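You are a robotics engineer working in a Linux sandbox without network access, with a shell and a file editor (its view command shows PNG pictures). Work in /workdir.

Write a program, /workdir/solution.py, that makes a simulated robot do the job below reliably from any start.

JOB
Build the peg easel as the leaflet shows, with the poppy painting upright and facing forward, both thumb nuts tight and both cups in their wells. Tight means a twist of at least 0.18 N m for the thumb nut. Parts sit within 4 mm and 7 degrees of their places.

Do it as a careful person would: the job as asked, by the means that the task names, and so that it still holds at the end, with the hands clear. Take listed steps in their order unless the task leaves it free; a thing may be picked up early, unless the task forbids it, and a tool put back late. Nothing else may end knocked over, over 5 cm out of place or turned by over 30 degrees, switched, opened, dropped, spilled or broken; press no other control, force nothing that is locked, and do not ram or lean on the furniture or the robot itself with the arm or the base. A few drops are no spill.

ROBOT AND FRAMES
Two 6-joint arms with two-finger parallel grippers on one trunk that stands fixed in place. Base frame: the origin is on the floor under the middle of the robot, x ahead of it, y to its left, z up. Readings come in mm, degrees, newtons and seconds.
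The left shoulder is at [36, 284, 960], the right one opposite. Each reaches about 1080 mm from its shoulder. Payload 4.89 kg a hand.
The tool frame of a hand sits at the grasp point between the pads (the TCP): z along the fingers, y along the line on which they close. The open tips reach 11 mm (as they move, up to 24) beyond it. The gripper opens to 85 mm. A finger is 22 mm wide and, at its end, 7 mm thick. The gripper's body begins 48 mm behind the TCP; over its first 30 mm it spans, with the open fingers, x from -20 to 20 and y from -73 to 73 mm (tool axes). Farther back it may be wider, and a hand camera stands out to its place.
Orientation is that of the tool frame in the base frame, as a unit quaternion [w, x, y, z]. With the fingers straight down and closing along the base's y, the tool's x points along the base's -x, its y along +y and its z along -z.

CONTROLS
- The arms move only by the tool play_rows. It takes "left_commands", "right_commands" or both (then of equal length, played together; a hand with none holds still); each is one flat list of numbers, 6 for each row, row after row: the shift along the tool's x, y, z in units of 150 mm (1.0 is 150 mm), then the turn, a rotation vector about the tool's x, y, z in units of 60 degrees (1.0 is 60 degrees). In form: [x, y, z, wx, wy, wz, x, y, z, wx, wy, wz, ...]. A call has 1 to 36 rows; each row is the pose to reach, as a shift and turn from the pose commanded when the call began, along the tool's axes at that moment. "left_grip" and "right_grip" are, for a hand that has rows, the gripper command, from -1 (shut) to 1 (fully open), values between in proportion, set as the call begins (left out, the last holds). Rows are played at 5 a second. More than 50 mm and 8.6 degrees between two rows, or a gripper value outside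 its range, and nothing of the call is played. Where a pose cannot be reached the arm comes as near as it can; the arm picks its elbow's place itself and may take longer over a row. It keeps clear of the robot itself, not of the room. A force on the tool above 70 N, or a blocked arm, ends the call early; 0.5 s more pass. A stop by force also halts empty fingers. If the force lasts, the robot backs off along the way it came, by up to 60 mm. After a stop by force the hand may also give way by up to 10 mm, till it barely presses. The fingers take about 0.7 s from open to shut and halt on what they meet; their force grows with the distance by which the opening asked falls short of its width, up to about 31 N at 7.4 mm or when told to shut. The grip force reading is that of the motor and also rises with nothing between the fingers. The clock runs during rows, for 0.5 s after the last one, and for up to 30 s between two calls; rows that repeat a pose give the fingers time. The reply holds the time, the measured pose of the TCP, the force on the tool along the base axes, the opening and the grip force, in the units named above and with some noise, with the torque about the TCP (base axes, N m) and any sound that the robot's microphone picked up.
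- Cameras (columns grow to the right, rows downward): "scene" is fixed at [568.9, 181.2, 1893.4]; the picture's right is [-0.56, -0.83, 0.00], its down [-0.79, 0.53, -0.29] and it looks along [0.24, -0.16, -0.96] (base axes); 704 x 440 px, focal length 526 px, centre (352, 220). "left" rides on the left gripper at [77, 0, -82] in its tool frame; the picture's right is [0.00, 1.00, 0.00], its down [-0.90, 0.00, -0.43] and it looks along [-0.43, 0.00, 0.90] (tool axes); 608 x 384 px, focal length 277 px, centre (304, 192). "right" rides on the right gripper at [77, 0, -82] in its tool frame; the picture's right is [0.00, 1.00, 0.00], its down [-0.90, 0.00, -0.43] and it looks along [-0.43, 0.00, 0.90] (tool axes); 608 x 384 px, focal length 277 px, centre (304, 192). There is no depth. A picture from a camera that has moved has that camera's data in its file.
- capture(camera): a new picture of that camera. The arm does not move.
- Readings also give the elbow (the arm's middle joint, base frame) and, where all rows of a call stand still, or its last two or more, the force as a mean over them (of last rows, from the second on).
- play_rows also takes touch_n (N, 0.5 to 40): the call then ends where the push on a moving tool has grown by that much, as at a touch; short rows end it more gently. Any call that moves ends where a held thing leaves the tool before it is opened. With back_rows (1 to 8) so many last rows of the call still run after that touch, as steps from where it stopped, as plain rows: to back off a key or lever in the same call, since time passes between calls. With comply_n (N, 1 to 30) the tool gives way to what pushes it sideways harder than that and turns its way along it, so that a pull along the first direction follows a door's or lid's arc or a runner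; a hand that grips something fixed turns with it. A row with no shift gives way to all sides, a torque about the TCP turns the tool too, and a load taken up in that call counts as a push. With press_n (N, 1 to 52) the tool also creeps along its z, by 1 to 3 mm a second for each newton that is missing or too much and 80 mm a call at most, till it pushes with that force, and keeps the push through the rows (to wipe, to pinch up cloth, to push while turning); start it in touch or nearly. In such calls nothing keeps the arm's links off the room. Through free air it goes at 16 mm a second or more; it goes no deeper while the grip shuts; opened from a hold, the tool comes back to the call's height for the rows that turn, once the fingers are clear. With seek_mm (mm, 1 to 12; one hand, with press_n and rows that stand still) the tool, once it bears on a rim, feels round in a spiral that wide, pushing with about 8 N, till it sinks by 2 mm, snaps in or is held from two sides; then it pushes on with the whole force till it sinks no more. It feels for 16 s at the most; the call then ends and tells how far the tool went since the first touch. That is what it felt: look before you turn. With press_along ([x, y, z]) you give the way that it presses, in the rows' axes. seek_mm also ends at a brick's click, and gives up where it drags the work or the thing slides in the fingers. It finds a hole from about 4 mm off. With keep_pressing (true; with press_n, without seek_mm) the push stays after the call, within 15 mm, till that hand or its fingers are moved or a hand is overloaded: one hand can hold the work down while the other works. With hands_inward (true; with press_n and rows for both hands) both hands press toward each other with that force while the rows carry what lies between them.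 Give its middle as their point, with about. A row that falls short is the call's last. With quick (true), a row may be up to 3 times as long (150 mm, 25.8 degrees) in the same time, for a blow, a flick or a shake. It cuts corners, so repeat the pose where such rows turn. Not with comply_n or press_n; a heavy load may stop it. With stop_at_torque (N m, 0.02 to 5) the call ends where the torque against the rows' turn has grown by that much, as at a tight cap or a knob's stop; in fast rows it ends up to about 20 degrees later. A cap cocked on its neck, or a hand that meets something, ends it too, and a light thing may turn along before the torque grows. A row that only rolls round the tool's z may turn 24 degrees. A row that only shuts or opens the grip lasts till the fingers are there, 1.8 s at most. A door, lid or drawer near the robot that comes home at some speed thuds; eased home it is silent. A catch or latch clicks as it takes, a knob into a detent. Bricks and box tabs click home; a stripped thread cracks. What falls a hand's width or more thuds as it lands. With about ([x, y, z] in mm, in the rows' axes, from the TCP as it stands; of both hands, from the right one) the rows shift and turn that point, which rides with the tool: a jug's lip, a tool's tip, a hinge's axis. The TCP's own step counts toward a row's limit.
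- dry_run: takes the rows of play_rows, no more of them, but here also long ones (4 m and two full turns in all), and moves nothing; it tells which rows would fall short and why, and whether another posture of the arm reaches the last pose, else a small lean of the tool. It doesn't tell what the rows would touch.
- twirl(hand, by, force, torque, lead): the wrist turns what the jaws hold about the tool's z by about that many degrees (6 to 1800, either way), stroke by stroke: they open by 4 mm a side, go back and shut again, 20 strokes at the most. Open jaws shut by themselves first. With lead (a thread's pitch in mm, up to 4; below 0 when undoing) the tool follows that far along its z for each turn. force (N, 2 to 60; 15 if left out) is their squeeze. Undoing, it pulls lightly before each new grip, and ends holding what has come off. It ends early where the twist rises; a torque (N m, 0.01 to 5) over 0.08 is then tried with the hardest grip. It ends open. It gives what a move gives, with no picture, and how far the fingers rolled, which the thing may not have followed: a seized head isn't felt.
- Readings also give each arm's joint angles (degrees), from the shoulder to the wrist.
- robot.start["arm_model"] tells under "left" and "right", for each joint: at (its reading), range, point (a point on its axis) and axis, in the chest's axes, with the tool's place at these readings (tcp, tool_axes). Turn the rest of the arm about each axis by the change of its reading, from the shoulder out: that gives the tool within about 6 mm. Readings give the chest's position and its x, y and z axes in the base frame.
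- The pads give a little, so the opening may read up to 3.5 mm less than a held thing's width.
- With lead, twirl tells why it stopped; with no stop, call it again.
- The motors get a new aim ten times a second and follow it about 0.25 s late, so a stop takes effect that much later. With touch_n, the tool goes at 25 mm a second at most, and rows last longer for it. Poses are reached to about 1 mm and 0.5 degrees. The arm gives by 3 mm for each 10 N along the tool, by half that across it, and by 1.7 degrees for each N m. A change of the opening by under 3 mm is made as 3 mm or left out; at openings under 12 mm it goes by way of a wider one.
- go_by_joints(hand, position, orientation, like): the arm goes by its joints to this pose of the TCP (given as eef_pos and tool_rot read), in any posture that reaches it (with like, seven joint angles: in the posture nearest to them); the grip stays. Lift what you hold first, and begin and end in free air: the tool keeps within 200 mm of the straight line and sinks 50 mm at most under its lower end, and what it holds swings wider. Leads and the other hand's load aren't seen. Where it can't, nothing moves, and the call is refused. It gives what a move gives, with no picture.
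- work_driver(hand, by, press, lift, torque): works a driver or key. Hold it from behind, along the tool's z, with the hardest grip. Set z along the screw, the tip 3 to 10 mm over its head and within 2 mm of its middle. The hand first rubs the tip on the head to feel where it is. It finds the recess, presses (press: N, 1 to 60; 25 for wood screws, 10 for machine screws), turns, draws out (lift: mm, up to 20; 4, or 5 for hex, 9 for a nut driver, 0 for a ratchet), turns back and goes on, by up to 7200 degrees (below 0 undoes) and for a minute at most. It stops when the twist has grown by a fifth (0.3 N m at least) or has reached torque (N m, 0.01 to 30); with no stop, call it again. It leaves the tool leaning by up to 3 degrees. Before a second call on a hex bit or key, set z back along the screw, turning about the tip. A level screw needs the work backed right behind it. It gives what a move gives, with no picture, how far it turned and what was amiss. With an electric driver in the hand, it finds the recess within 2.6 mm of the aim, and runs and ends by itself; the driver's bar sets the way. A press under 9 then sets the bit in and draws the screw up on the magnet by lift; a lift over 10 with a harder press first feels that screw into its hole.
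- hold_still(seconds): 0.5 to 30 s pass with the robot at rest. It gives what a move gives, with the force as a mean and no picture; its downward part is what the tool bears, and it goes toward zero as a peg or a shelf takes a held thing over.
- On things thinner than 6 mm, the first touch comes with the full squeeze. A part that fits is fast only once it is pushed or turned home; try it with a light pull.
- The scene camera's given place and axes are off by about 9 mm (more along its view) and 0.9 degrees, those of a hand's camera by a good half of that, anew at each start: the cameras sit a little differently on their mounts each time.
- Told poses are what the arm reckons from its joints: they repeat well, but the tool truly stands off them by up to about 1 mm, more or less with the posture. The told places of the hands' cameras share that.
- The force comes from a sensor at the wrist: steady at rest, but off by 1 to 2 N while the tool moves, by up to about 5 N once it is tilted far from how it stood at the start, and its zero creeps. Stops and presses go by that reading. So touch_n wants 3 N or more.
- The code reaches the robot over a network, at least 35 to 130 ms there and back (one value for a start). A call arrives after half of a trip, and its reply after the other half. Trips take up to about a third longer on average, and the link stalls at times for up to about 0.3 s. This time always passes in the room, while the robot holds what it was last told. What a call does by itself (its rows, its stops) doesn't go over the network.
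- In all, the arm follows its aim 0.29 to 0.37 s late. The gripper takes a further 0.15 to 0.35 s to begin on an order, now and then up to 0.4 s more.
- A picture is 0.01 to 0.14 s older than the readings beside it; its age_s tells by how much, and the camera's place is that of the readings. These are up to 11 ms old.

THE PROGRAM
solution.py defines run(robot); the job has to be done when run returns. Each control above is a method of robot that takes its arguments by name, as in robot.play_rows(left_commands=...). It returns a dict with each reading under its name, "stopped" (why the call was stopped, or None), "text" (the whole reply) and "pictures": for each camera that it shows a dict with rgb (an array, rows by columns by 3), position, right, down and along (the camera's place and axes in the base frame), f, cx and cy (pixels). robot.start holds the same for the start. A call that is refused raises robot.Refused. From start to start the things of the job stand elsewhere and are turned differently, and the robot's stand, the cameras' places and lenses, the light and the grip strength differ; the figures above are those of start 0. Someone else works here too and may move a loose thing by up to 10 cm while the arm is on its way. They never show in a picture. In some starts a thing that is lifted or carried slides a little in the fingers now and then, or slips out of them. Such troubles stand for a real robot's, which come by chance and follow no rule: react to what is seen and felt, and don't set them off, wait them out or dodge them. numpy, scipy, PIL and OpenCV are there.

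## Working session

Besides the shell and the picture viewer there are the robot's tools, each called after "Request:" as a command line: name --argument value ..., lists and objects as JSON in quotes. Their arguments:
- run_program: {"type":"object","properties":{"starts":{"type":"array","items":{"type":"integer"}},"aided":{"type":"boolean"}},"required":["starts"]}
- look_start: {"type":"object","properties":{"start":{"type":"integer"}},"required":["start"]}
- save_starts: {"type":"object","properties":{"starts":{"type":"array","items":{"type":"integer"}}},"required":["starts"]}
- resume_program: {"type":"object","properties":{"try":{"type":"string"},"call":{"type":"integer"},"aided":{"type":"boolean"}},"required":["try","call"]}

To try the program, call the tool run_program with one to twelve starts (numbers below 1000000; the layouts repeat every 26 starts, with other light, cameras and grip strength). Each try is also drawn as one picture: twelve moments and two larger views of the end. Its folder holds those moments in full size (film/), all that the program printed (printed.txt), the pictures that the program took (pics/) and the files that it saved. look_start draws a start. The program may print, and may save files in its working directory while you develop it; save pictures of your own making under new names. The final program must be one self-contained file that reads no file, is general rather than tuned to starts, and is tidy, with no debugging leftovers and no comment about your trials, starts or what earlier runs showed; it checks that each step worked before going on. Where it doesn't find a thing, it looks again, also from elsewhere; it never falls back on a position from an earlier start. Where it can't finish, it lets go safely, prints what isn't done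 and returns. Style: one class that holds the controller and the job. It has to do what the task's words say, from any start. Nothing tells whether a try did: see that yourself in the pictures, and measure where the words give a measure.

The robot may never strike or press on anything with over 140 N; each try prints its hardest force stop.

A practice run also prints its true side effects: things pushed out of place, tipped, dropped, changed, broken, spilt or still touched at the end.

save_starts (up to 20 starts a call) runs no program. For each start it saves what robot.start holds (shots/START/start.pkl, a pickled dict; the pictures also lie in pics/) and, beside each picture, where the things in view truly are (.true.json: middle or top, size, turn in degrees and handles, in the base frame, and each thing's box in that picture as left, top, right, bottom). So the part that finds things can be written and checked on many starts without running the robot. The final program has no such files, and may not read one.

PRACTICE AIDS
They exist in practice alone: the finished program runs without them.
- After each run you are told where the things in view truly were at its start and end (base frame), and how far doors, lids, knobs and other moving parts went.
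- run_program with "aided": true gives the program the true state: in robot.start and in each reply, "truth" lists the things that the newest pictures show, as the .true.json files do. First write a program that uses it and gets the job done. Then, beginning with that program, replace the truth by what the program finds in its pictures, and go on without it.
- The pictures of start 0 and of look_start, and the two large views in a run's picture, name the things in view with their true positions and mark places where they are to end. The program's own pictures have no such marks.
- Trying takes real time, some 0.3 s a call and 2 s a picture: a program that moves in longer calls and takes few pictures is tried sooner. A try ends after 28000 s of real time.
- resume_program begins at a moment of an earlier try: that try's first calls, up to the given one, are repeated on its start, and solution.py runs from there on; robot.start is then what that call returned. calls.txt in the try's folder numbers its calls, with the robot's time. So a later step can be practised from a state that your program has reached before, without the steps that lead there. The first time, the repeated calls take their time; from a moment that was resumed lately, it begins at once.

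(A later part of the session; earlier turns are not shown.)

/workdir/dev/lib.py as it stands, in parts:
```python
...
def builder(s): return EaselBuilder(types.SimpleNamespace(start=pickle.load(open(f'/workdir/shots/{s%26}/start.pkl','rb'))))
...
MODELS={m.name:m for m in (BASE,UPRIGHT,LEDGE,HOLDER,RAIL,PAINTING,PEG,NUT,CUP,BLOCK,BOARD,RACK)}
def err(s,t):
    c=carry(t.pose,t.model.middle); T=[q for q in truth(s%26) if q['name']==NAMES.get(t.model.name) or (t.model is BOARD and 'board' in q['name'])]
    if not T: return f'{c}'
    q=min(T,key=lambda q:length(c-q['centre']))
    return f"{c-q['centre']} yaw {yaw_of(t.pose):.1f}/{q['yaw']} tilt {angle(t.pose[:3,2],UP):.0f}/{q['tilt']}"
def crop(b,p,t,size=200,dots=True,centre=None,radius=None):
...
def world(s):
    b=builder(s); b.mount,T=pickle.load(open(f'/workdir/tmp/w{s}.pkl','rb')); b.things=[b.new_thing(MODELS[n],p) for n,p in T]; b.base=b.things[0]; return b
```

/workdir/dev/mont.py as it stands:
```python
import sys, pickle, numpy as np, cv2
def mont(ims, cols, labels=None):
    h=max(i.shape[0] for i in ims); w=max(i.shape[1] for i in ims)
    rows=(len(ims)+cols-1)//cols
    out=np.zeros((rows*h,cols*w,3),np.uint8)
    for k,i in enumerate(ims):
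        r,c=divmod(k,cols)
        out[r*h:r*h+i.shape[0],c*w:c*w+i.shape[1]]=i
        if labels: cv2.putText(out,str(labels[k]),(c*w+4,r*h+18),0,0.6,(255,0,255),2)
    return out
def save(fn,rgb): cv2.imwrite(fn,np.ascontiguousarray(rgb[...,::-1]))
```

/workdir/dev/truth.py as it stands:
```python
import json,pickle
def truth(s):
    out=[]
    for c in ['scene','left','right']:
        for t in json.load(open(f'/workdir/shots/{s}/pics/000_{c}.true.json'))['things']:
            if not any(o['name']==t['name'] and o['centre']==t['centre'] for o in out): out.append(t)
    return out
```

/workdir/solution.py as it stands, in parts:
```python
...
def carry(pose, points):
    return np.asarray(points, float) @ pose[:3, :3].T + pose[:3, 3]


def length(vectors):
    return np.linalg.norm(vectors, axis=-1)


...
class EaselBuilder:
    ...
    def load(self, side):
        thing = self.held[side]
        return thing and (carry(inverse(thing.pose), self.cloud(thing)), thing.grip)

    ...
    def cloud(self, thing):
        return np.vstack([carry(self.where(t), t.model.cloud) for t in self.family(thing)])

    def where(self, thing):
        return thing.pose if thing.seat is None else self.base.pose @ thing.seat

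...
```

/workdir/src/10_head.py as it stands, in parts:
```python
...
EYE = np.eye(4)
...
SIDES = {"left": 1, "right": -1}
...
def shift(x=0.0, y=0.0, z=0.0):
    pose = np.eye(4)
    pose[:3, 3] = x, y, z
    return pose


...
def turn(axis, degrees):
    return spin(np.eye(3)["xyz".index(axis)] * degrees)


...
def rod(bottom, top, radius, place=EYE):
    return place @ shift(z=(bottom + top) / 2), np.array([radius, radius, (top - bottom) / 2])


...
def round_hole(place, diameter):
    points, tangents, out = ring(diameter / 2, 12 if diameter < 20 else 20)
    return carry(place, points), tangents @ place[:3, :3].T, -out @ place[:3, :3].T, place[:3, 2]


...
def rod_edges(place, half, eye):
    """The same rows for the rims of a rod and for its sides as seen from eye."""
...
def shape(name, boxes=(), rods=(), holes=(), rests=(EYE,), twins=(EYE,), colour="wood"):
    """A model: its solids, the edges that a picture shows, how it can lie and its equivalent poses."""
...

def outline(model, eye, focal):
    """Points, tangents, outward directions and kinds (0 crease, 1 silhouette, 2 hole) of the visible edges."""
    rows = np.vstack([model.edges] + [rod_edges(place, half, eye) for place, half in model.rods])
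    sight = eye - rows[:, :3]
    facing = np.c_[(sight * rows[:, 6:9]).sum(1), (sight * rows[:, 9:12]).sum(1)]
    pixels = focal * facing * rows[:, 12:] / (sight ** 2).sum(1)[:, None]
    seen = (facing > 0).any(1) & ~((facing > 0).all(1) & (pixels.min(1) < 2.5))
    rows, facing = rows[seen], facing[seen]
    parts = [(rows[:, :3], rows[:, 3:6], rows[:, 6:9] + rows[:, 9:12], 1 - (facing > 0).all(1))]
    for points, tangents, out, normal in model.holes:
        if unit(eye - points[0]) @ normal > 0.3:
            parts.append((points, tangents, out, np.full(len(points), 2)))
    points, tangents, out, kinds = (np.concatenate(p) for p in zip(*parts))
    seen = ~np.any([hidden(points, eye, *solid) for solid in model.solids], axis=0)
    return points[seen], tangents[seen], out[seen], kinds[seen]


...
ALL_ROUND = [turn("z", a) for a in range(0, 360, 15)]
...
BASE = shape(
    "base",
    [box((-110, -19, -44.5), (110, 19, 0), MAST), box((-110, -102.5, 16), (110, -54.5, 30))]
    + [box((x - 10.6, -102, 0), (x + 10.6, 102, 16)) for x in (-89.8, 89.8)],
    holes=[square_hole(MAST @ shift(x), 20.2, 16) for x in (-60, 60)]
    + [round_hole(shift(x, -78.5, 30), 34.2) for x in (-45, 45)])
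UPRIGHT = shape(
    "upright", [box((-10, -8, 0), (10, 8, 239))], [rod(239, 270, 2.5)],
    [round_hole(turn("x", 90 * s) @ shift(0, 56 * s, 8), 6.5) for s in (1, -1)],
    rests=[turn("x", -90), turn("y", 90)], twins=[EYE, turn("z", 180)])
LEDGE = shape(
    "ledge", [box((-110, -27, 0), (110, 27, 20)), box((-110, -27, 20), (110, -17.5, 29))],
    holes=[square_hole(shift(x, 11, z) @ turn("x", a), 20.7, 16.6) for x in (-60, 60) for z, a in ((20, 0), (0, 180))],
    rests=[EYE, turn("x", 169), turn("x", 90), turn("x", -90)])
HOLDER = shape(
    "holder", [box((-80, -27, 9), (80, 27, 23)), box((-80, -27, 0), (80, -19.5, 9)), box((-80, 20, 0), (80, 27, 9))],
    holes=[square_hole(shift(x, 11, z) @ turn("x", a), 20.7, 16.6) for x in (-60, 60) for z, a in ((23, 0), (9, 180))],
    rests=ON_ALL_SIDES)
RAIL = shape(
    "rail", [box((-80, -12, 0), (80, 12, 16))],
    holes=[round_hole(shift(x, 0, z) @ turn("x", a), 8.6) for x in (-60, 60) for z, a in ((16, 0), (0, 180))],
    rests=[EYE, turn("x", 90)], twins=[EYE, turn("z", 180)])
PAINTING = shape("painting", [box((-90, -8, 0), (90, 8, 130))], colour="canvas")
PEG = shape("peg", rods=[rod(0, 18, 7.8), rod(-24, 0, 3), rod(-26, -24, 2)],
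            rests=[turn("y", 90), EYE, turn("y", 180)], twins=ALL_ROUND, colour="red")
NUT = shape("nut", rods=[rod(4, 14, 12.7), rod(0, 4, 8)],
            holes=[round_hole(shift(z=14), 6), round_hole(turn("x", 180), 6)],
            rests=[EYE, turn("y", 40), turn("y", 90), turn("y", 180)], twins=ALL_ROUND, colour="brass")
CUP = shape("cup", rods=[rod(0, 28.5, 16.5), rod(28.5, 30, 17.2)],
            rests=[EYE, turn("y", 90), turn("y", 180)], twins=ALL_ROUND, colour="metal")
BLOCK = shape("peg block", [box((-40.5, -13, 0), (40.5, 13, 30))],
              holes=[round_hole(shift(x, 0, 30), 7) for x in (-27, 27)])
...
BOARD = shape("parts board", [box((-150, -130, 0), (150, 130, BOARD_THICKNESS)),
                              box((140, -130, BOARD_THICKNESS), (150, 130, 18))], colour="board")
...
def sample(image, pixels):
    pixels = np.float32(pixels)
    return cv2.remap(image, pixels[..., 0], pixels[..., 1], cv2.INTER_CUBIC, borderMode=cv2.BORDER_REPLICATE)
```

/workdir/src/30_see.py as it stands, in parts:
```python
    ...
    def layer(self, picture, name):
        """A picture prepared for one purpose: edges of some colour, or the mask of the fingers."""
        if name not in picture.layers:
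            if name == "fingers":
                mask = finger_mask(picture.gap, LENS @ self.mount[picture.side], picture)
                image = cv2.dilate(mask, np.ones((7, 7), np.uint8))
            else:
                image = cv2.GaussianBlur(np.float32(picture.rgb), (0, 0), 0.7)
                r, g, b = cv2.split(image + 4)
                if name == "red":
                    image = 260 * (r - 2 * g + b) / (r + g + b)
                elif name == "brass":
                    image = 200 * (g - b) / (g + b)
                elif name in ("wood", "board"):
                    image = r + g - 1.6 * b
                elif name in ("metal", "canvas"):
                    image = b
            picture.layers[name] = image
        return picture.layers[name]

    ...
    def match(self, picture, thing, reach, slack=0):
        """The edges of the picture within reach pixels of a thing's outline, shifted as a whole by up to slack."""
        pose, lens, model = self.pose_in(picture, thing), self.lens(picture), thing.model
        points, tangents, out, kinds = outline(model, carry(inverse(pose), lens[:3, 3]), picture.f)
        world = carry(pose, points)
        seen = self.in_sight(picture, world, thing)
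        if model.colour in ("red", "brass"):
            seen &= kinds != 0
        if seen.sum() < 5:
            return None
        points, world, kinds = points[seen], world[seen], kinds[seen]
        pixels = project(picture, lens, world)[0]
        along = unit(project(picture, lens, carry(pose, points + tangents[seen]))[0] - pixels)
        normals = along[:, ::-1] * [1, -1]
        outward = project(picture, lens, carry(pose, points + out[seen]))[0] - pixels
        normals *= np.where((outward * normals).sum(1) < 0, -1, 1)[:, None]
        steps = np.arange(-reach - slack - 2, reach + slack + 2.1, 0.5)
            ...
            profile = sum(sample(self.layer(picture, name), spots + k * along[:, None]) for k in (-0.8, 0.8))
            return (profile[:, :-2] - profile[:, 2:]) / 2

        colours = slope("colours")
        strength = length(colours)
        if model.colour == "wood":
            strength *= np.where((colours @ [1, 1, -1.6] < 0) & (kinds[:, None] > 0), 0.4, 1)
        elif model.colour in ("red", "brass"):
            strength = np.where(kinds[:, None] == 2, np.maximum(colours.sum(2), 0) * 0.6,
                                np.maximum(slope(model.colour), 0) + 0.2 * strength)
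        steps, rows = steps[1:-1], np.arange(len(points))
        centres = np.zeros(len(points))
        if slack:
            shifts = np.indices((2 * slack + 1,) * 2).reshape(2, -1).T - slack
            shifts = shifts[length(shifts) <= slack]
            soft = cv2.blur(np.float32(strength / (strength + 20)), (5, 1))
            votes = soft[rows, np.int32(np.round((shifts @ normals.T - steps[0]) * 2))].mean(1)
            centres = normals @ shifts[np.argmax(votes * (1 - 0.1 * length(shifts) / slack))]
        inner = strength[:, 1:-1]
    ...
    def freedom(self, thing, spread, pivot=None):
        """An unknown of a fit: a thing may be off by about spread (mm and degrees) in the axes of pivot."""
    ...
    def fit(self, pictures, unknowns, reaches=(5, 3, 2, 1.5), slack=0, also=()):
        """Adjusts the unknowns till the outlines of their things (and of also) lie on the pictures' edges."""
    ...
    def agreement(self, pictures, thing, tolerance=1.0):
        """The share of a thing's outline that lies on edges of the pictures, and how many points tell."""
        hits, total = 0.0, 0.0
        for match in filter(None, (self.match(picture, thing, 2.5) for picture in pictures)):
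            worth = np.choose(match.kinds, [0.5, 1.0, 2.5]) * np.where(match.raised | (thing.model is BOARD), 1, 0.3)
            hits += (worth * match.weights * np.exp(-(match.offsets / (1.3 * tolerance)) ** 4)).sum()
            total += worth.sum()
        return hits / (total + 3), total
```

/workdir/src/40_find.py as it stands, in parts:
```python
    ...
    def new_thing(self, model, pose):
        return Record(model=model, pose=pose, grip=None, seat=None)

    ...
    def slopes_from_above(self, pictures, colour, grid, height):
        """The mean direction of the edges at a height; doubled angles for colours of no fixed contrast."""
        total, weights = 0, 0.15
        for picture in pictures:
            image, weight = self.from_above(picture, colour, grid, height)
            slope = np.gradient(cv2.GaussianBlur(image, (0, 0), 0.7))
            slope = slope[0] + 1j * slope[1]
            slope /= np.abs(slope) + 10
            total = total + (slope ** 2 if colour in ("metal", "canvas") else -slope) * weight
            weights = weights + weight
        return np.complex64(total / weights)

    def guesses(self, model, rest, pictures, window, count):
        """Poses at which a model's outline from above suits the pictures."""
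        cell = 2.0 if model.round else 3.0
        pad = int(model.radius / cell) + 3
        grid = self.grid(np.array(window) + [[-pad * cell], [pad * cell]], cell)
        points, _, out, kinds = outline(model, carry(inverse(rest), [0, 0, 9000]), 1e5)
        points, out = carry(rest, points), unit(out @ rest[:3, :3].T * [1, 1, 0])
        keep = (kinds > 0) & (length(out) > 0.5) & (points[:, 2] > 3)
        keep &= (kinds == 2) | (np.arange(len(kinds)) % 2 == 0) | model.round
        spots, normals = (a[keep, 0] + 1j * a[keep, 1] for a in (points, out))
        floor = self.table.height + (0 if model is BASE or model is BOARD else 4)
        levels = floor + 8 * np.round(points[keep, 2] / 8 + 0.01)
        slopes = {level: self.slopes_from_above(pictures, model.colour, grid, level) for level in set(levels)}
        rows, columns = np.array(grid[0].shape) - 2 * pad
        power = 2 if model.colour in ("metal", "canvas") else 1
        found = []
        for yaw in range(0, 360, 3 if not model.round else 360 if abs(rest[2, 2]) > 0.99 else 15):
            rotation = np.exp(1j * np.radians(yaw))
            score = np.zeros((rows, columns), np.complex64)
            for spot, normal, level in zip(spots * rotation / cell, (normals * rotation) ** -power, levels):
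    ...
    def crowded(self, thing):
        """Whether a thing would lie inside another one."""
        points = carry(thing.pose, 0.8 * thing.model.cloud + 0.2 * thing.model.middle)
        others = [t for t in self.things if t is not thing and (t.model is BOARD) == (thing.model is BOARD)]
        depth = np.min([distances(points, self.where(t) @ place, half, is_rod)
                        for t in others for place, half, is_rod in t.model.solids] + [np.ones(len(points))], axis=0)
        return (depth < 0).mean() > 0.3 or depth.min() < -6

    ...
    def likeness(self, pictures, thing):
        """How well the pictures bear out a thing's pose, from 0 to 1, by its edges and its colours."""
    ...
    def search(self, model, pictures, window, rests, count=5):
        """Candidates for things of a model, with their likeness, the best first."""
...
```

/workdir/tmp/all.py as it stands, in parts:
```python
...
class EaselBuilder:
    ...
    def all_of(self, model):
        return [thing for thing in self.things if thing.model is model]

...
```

View /workdir/tmp/m.png

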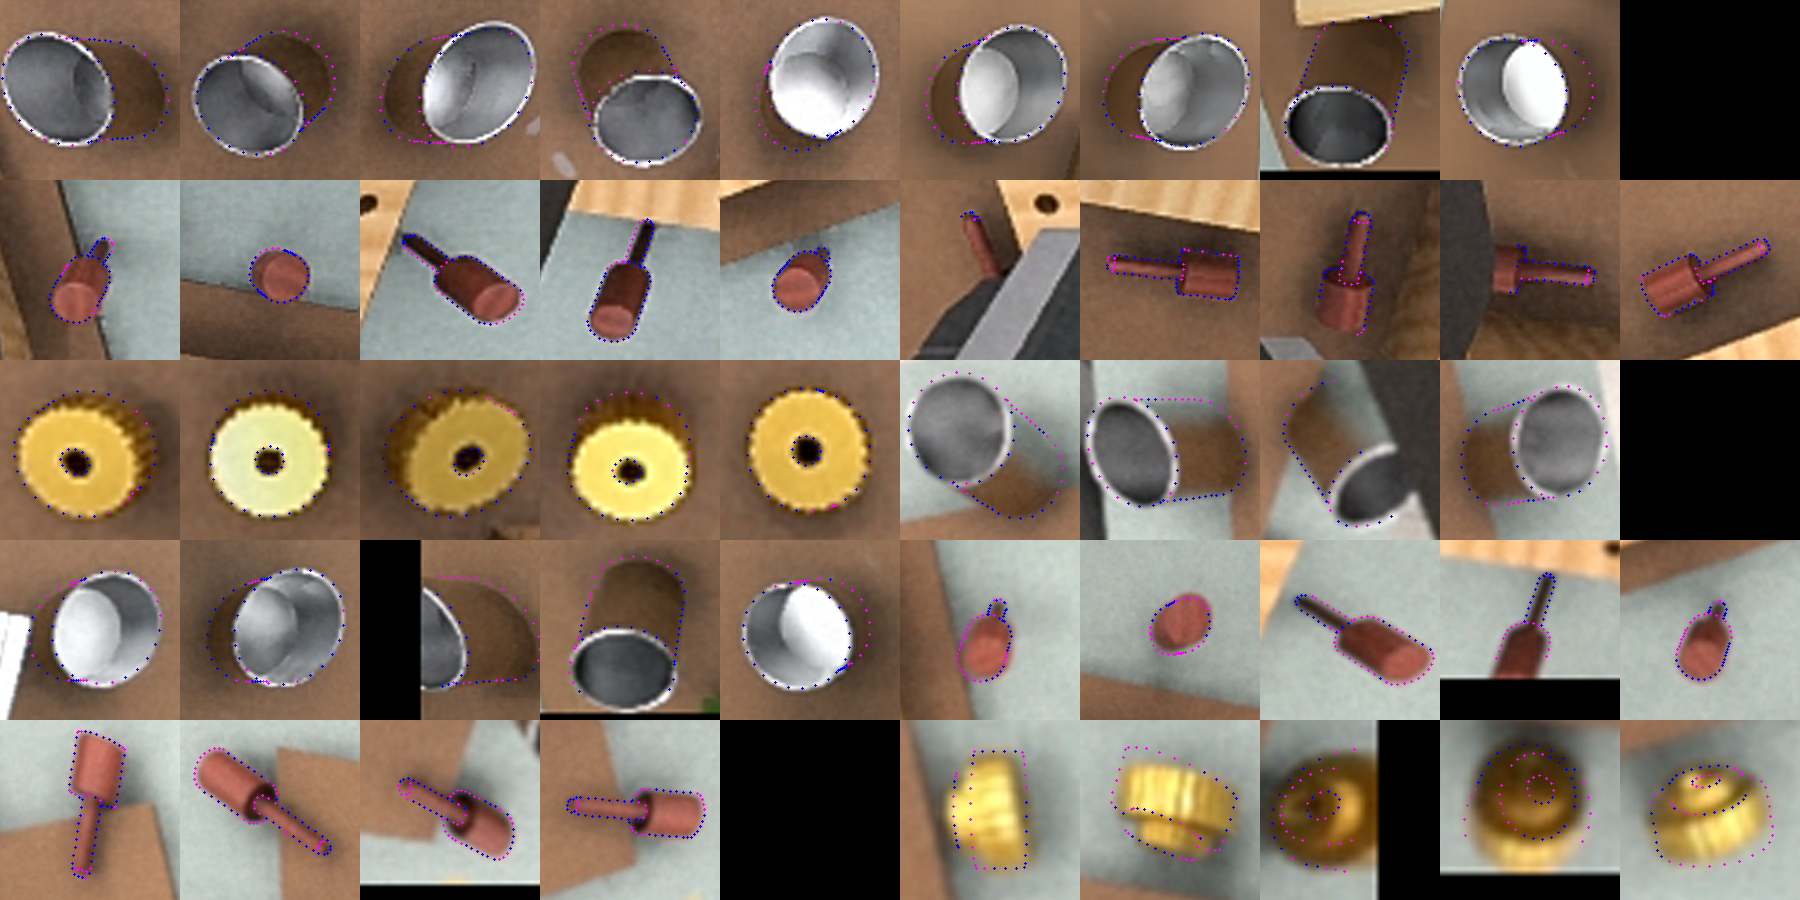

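```bash
cd /workdir && python3 - <<'E'
s=open('src/30_see.py').read()
s=s.replace('''        if model.colour in ("red", "brass"):
            seen &= kinds != 0
''','')
s=s.replace('''            strength = np.where(kinds[:, None] == 2, np.maximum(colours.sum(2), 0) * 0.6,
                                np.maximum(slope(model.colour), 0) + 0.2 * strength)
''','''            tinted = np.clip(cv2.blur(slope(model.colour), (5, 1)) / 3, 0.3, 1.5)
            strength *= np.choose(kinds[:, None], [1, tinted, colours.sum(2) > 0])
        elif model.colour == "metal":
            strength = np.where(kinds[:, None] == 2, 2 * sample(self.layer(picture, "metal"), spots)[:, 1:-1], strength)
''')
s=s.replace('''                elif name in ("metal", "canvas"):
                    image = b
''','''                elif name == "metal":
                    image = np.maximum(b - cv2.GaussianBlur(b, (0, 0), 1.6), 0)
                elif name == "canvas":
                    image = b
''')
s=s.replace('''            worth = np.choose(match.kinds, [0.5, 1.0, 2.5]) * np.where(match.raised | (thing.model is BOARD), 1, 0.3)
''','''            worth = np.choose(match.kinds, [0.1, 0.1, 1.0] if thing.model is CUP else [0.5, 1.0, 2.5])
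            worth = worth * np.where(match.raised | (thing.model is BOARD), 1, 0.3)
''')
open('src/30_see.py','w').write(s)
h=open('src/10_head.py').read()
h=h.replace('''CUP = shape("cup", rods=[rod(0, 28.5, 16.5), rod(28.5, 30, 17.2)],
            rests=[EYE, turn("y", 90), turn("y", 180)], twins=ALL_ROUND, colour="metal")''','''CUP = shape("cup", rods=[rod(0, 30, 16.6)], holes=[round_hole(shift(z=30), 33.6)],
            rests=[EYE, turn("y", 20), turn("y", 90)], twins=ALL_ROUND, colour="metal")''')
h=h.replace('''def outline(model, eye, focal):
    """Points, tangents, outward directions and kinds (0 crease, 1 silhouette, 2 hole) of the visible edges."""
    rows = np.vstack([model.edges] + [rod_edges(place, half, eye) for place, half in model.rods])
''','''def outline(model, eye, focal):
    """Points, tangents, outward directions and kinds (0 crease, 1 silhouette, 2 hole) of the visible edges."""
    rows = np.vstack([model.edges] + [rod_edges(place, half, eye) for place, half in model.rods])
    if model.colour == "metal":
        rows = rows[rows[:, 2] < 0.75 * model.cloud[:, 2].max()]
''')
h=h.replace("12 if diameter < 20 else 20","12 if diameter < 20 else 28")
open('src/10_head.py','w').write(h)
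f=open('src/40_find.py').read()
f=f.replace('''            slope = np.gradient(cv2.GaussianBlur(image, (0, 0), 0.7))
            slope = slope[0] + 1j * slope[1]
            slope /= np.abs(slope) + 10
            total = total + (slope ** 2 if colour in ("metal", "canvas") else -slope) * weight
''','''            slope = np.gradient(cv2.GaussianBlur(image, (0, 0), 0.7))
            slope = slope[0] + 1j * slope[1]
            if colour == "metal":
                slope = np.gradient(slope)
                slope = 4 * (1j * slope[1] + slope[0]) * -1
                slope = slope * (cv2.Laplacian(cv2.GaussianBlur(image, (0, 0), 1.0), cv2.CV_32F) < 0)
            slope /= np.abs(slope) + 10
            total = total + {"metal": slope, "canvas": slope ** 2}.get(colour, -slope) * weight
''')
f=f.replace('''        keep &= (kinds == 2) | (np.arange(len(kinds)) % 2 == 0) | model.round
''','''        keep &= (kinds == 2) | (np.arange(len(kinds)) % 2 == 0) | model.round
        if model is CUP and (kinds == 2).any():
            keep = kinds == 2
''')
open('src/40_find.py','w').write(f)
E
cat > tmp/a.py <<'E'
exec(open('/workdir/dev/lib.py').read())
import solution
for s in map(int,sys.argv[1:]):
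    b=builder(s); P=pickle.load(open(f'runs/007_start{s}/survey.pkl','rb'))
    W=((600,-560),(1060,600)); t0=time.time()
    base=b.new_thing(BASE,b.guesses(BASE,BASE.rests[0],P,W,1)[0]); b.base=base
    b.fit(P,[b.freedom(base,[10,10,1,.05,.05,5])]+[b.freedom(k,[5,5,5,.6,.6,.6]) for k in SIDES],(4,4,3,2,1.5,1.5),slack=14)
    b.things.append(base); print(s,'base',round(b.likeness(P,base),2),err(s,base))
    for m,n in [(BOARD,2),(LEDGE,1),(HOLDER,1),(PAINTING,1),(UPRIGHT,2),(RAIL,1),(BLOCK,1),(CUP,2),(NUT,2),(PEG,2)]:
        t0=time.time()
        F=b.search(m,P,W,m.rests if m.round else m.rests[:1],3+2*n)
        got=0;rest=[];txt=[]
        for sc,t in F:
            if b.crowded(t): 
                continue
            if got<n: b.things.append(t); got+=1; txt.append(f'{sc:.2f} '+(err(s,t) if m.round else ''))
            else: rest.append(round(float(sc),2))
        print('   ',m.name,' | '.join(txt),'others',rest[:1],end='\n' if m.round or m is BLOCK else '')
    pickle.dump((b.mount,[(t.model.name,t.pose) for t in b.things]),open(f'tmp/w{s}.pkl','wb'))
E
python3 tmp/a.py 9 6 1 & python3 tmp/a.py 4 7 12 > tmp/o; wait; cat tmp/o
```

```text
9 base 0.95 [-0.62  0.25 -1.01] yaw -91.1/-91.0 tilt 0/0
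    parts board 0.84  | 0.77  others [0.51]    ledge 0.93  others [0.69]    holder 0.97  others [0.75]    painting 0.89  others [0.44]    upright 0.84  | 0.83  others [0.57]    rail 0.93  others []    peg block 0.83  others []
    cup 0.87 [-0.92  1.37 -0.78] yaw -41.6/179.0 tilt 2/0 | 0.87 [-0.68  0.23  0.94] yaw 179.8/-90.0 tilt 1/0 others [0.19]
    nut 0.93 [-0.68  0.73 -0.23] yaw -0.2/-112.0 tilt 2/0 | 0.93 [-1.47  0.98 -0.07] yaw -15.7/-82.0 tilt 1/0 others [0.13]
    peg 0.90 [-1.41  1.3  -0.56] yaw -5.0/-146.0 tilt 1/0 | 0.73 [-0.59  0.51 -0.21] yaw 109.2/-87.0 tilt 91/90 others [0.54]
6 base 0.96 [ 1.09 -0.24 -0.02] yaw 86.4/86.0 tilt 0/0
    parts board 0.80  | 0.77  others []    ledge 0.91  others [0.59]    holder 0.94  others [0.72]    painting 0.88  others [0.12]    upright 0.86  | 0.84  others [0.44]    rail 0.93  others []    peg block 0.83  others []
    cup 0.91 [ 0.6  -0.76  1.23] yaw 151.8/134.0 tilt 4/0 | 0.81 [ 0.56 -0.63  1.73] yaw -125.3/81.0 tilt 12/15 others [0.31]
    nut 0.88 [ 0.5  -0.5   0.74] yaw -172.7/-125.0 tilt 1/0 | 0.57 [0.43 2.32 1.62] yaw -162.5/1.0 tilt 86/90 others [0.16]
    peg 0.93 [ 0.36 -0.38  0.7 ] yaw -13.0/146.0 tilt 1/0 | 0.74 [ 1.34 -1.3   0.99] yaw -77.2/-79.0 tilt 94/93 others [0.7]
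1 base 0.97 [-0.59 -2.12 -0.28] yaw 6.2/6.0 tilt 0/0
    parts board 0.83  | 0.72  others []    ledge 0.92  others [0.65]    holder 0.94  others [0.68]    painting 0.74  others []    upright 0.87  | 0.84  others [0.44]    rail 0.95  others []    peg block 0.84  others []
    cup 0.82 [-1.18 -1.41  0.79] yaw -174.5/-83.0 tilt 22/24 | 0.81 [-0.82 -0.93 -0.44] yaw 7.1/104.0 tilt 22/24 others [0.32]
    nut 0.95 [-0.36 -1.69 -0.9 ] yaw -11.9/50.0 tilt 1/0 | 0.94 [-0.04 -1.5  -0.58] yaw -11.9/-23.0 tilt 2/0 others [0.19]
    peg 0.52 [-0.15 -1.35 -0.96] yaw 31.6/39.0 tilt 92/92 | 0.44 [-16.77  18.6   -1.92] yaw -118.2/39.0 tilt 87/92 others [0.4]
4 base 0.94 [-0.48  0.29 -3.89] yaw -89.1/-89.0 tilt 0/0
    parts board 0.79  | 0.78  others [0.37]    ledge 0.90  others [0.62]    holder 0.93  others [0.72]    painting 0.81  others []    upright 0.88  | 0.86  others []    rail 0.91  others []    peg block 0.82  others []
    cup 0.76 [-0.31  1.23 -3.02] yaw -172.8/-77.0 tilt 20/21 | 0.73 [-1.21  0.12 -1.29] yaw -5.1/-55.0 tilt 13/15 others [0.1]
    nut 0.91 [ 1.14  0.65 -3.73] yaw 23.2/-64.0 tilt 4/0 | 0.87 [-0.78  1.22 -4.63] yaw 96.4/92.0 tilt 6/0 others [0.32]
    peg 0.71 [ 0.81  1.21 -3.48] yaw 2.8/6.0 tilt 90/90 | 0.41 [  3.58 -24.74  -3.32] yaw 1.2/6.0 tilt 92/90 others [0.37]
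7 base 0.94 [ 1.09 -0.03 -1.32] yaw -95.0/-95.0 tilt 0/0
    parts board 0.83  | 0.77  others [0.4]    ledge 0.88  others [0.64]    holder 0.90  others [0.67]    painting 0.81  others []    upright 0.85  | 0.82  others [0.49]    rail 0.94  others []    peg block 0.77  others [0.29]
    cup 0.89 [ 1.49  0.19 -0.93] yaw 4.0/-126.0 tilt 2/0 | 0.81 [1.3  0.46 0.74] yaw 5.8/77.0 tilt 1/0 others [0.06]
    nut 0.92 [ 1.34  0.36 -0.53] yaw -117.8/-47.0 tilt 3/0 | 0.68 [ 0.09 -1.91  5.76] yaw -138.1/173.0 tilt 91/49 others [0.2]
    peg 0.84 [ 1.4   0.35 -0.85] yaw 3.2/79.0 tilt 1/0 | 0.57 [ 1.23 -0.07 -0.88] yaw 27.0/-151.0 tilt 90/90 others [0.46]
12 base 0.96 [-0.81  0.55 -0.66] yaw 9.3/9.0 tilt 0/0
    parts board 0.87  | 0.78  others [0.36]    ledge 0.93  others [0.64]    holder 0.93  others [0.72]    painting 0.41  others [0.15]    upright 0.91  | 0.90  others [0.45]    rail 0.91  others []    peg block 0.82  others []
    cup 0.93 [0.35 0.81 0.43] yaw -2.4/-87.0 tilt 1/0 | 0.78 [-1.05 -0.    0.33] yaw -2.5/95.0 tilt 2/0 others [0.11]
    nut 0.88 [-0.15  0.69  0.13] yaw -12.5/3.0 tilt 0/0 | 0.63 [0.59 1.72 1.53] yaw 153.0/69.0 tilt 32/42 others [0.38]
    peg 0.50 [0.15 0.96 0.34] yaw -68.5/103.0 tilt 90/90 | 0.48 [ 0.18  0.23 -0.16] yaw -125.4/-106.0 tilt 90/90 others [0.3]
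```

```bash
cd /workdir && cat > tmp/b.py <<'E'
exec(open('/workdir/dev/lib.py').read())
import solution
ims=[]
for s,name in ((1,'peg'),(4,'peg'),(12,'peg'),(7,'nut'),(12,'nut')):
    b=world(s); P=pickle.load(open(f'runs/007_start{s}/survey.pkl','rb'))
    for q in [q for q in truth(s) if name in q['name']]:
        t=min(b.all_of(MODELS[name]),key=lambda t:length(carry(t.pose,t.model.middle)-q['centre']))
        c=[crop(b,p,t,180,centre=np.array(q['centre'])) for p in P[:6]]; c=[x for x in c if x is not None][:5]
        ims+=c+[np.zeros((180,180,3),np.uint8)]*(5-len(c))
save('tmp/m.png',mont(ims,10))
E
python3 tmp/b.py
```

```text
(no output)
```

View /workdir/tmp/m.png

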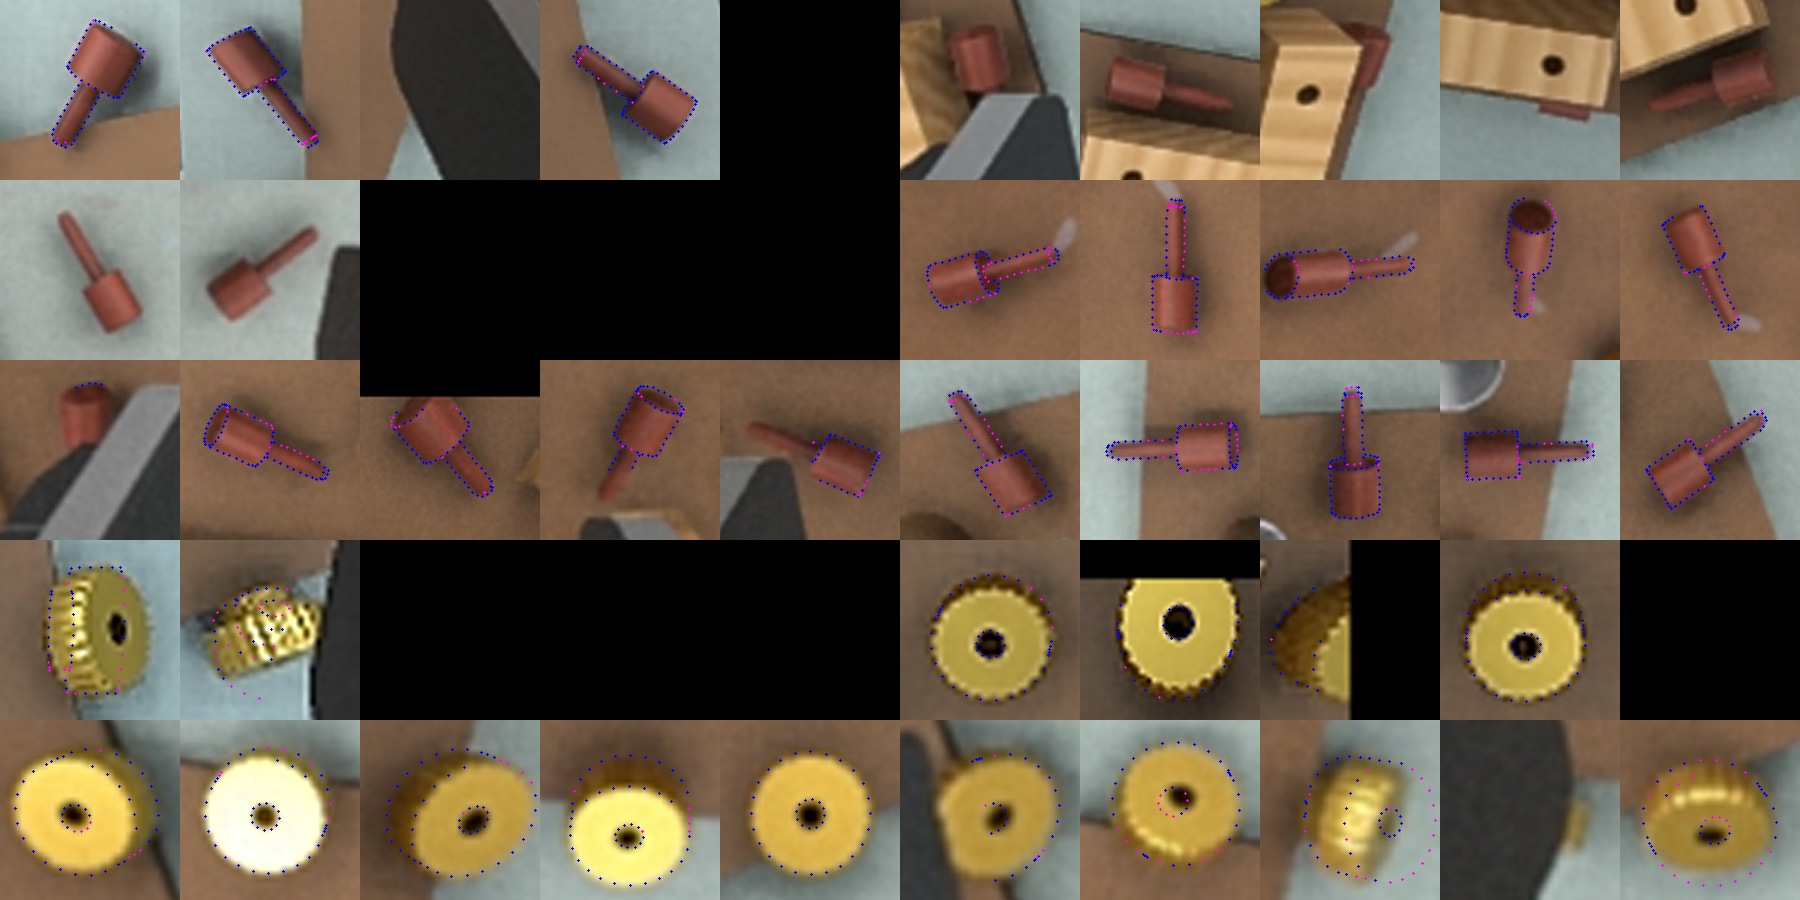

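```bash
cd /workdir && cat > tmp/b.py <<'E'
exec(open('/workdir/dev/lib.py').read())
import solution
ims=[]
for s in (1,4,6,7,9,12):
    b=world(s); P=pickle.load(open(f'runs/007_start{s}/survey.pkl','rb'))
    for p in (P[1],P[5]):
        r=b.layer(p,'red'); y=b.layer(p,'brass'); c=b.layer(p,'colours')
        o=np.uint8(c*0.35); o[r>25]=(120,0,120); o[r>35]=(255,0,0); o[r>50]=(255,160,160)
        ok=c[...,0]>0.9*c[...,1]
        o[(y>52)&ok]=(0,90,0); o[(y>62)&ok]=(0,200,0); o[(y>80)&ok]=(255,255,0)
        ims.append(o)
save('tmp/m.png',mont(ims,3))
E
python3 tmp/b.py
```

```text
(no output)
```

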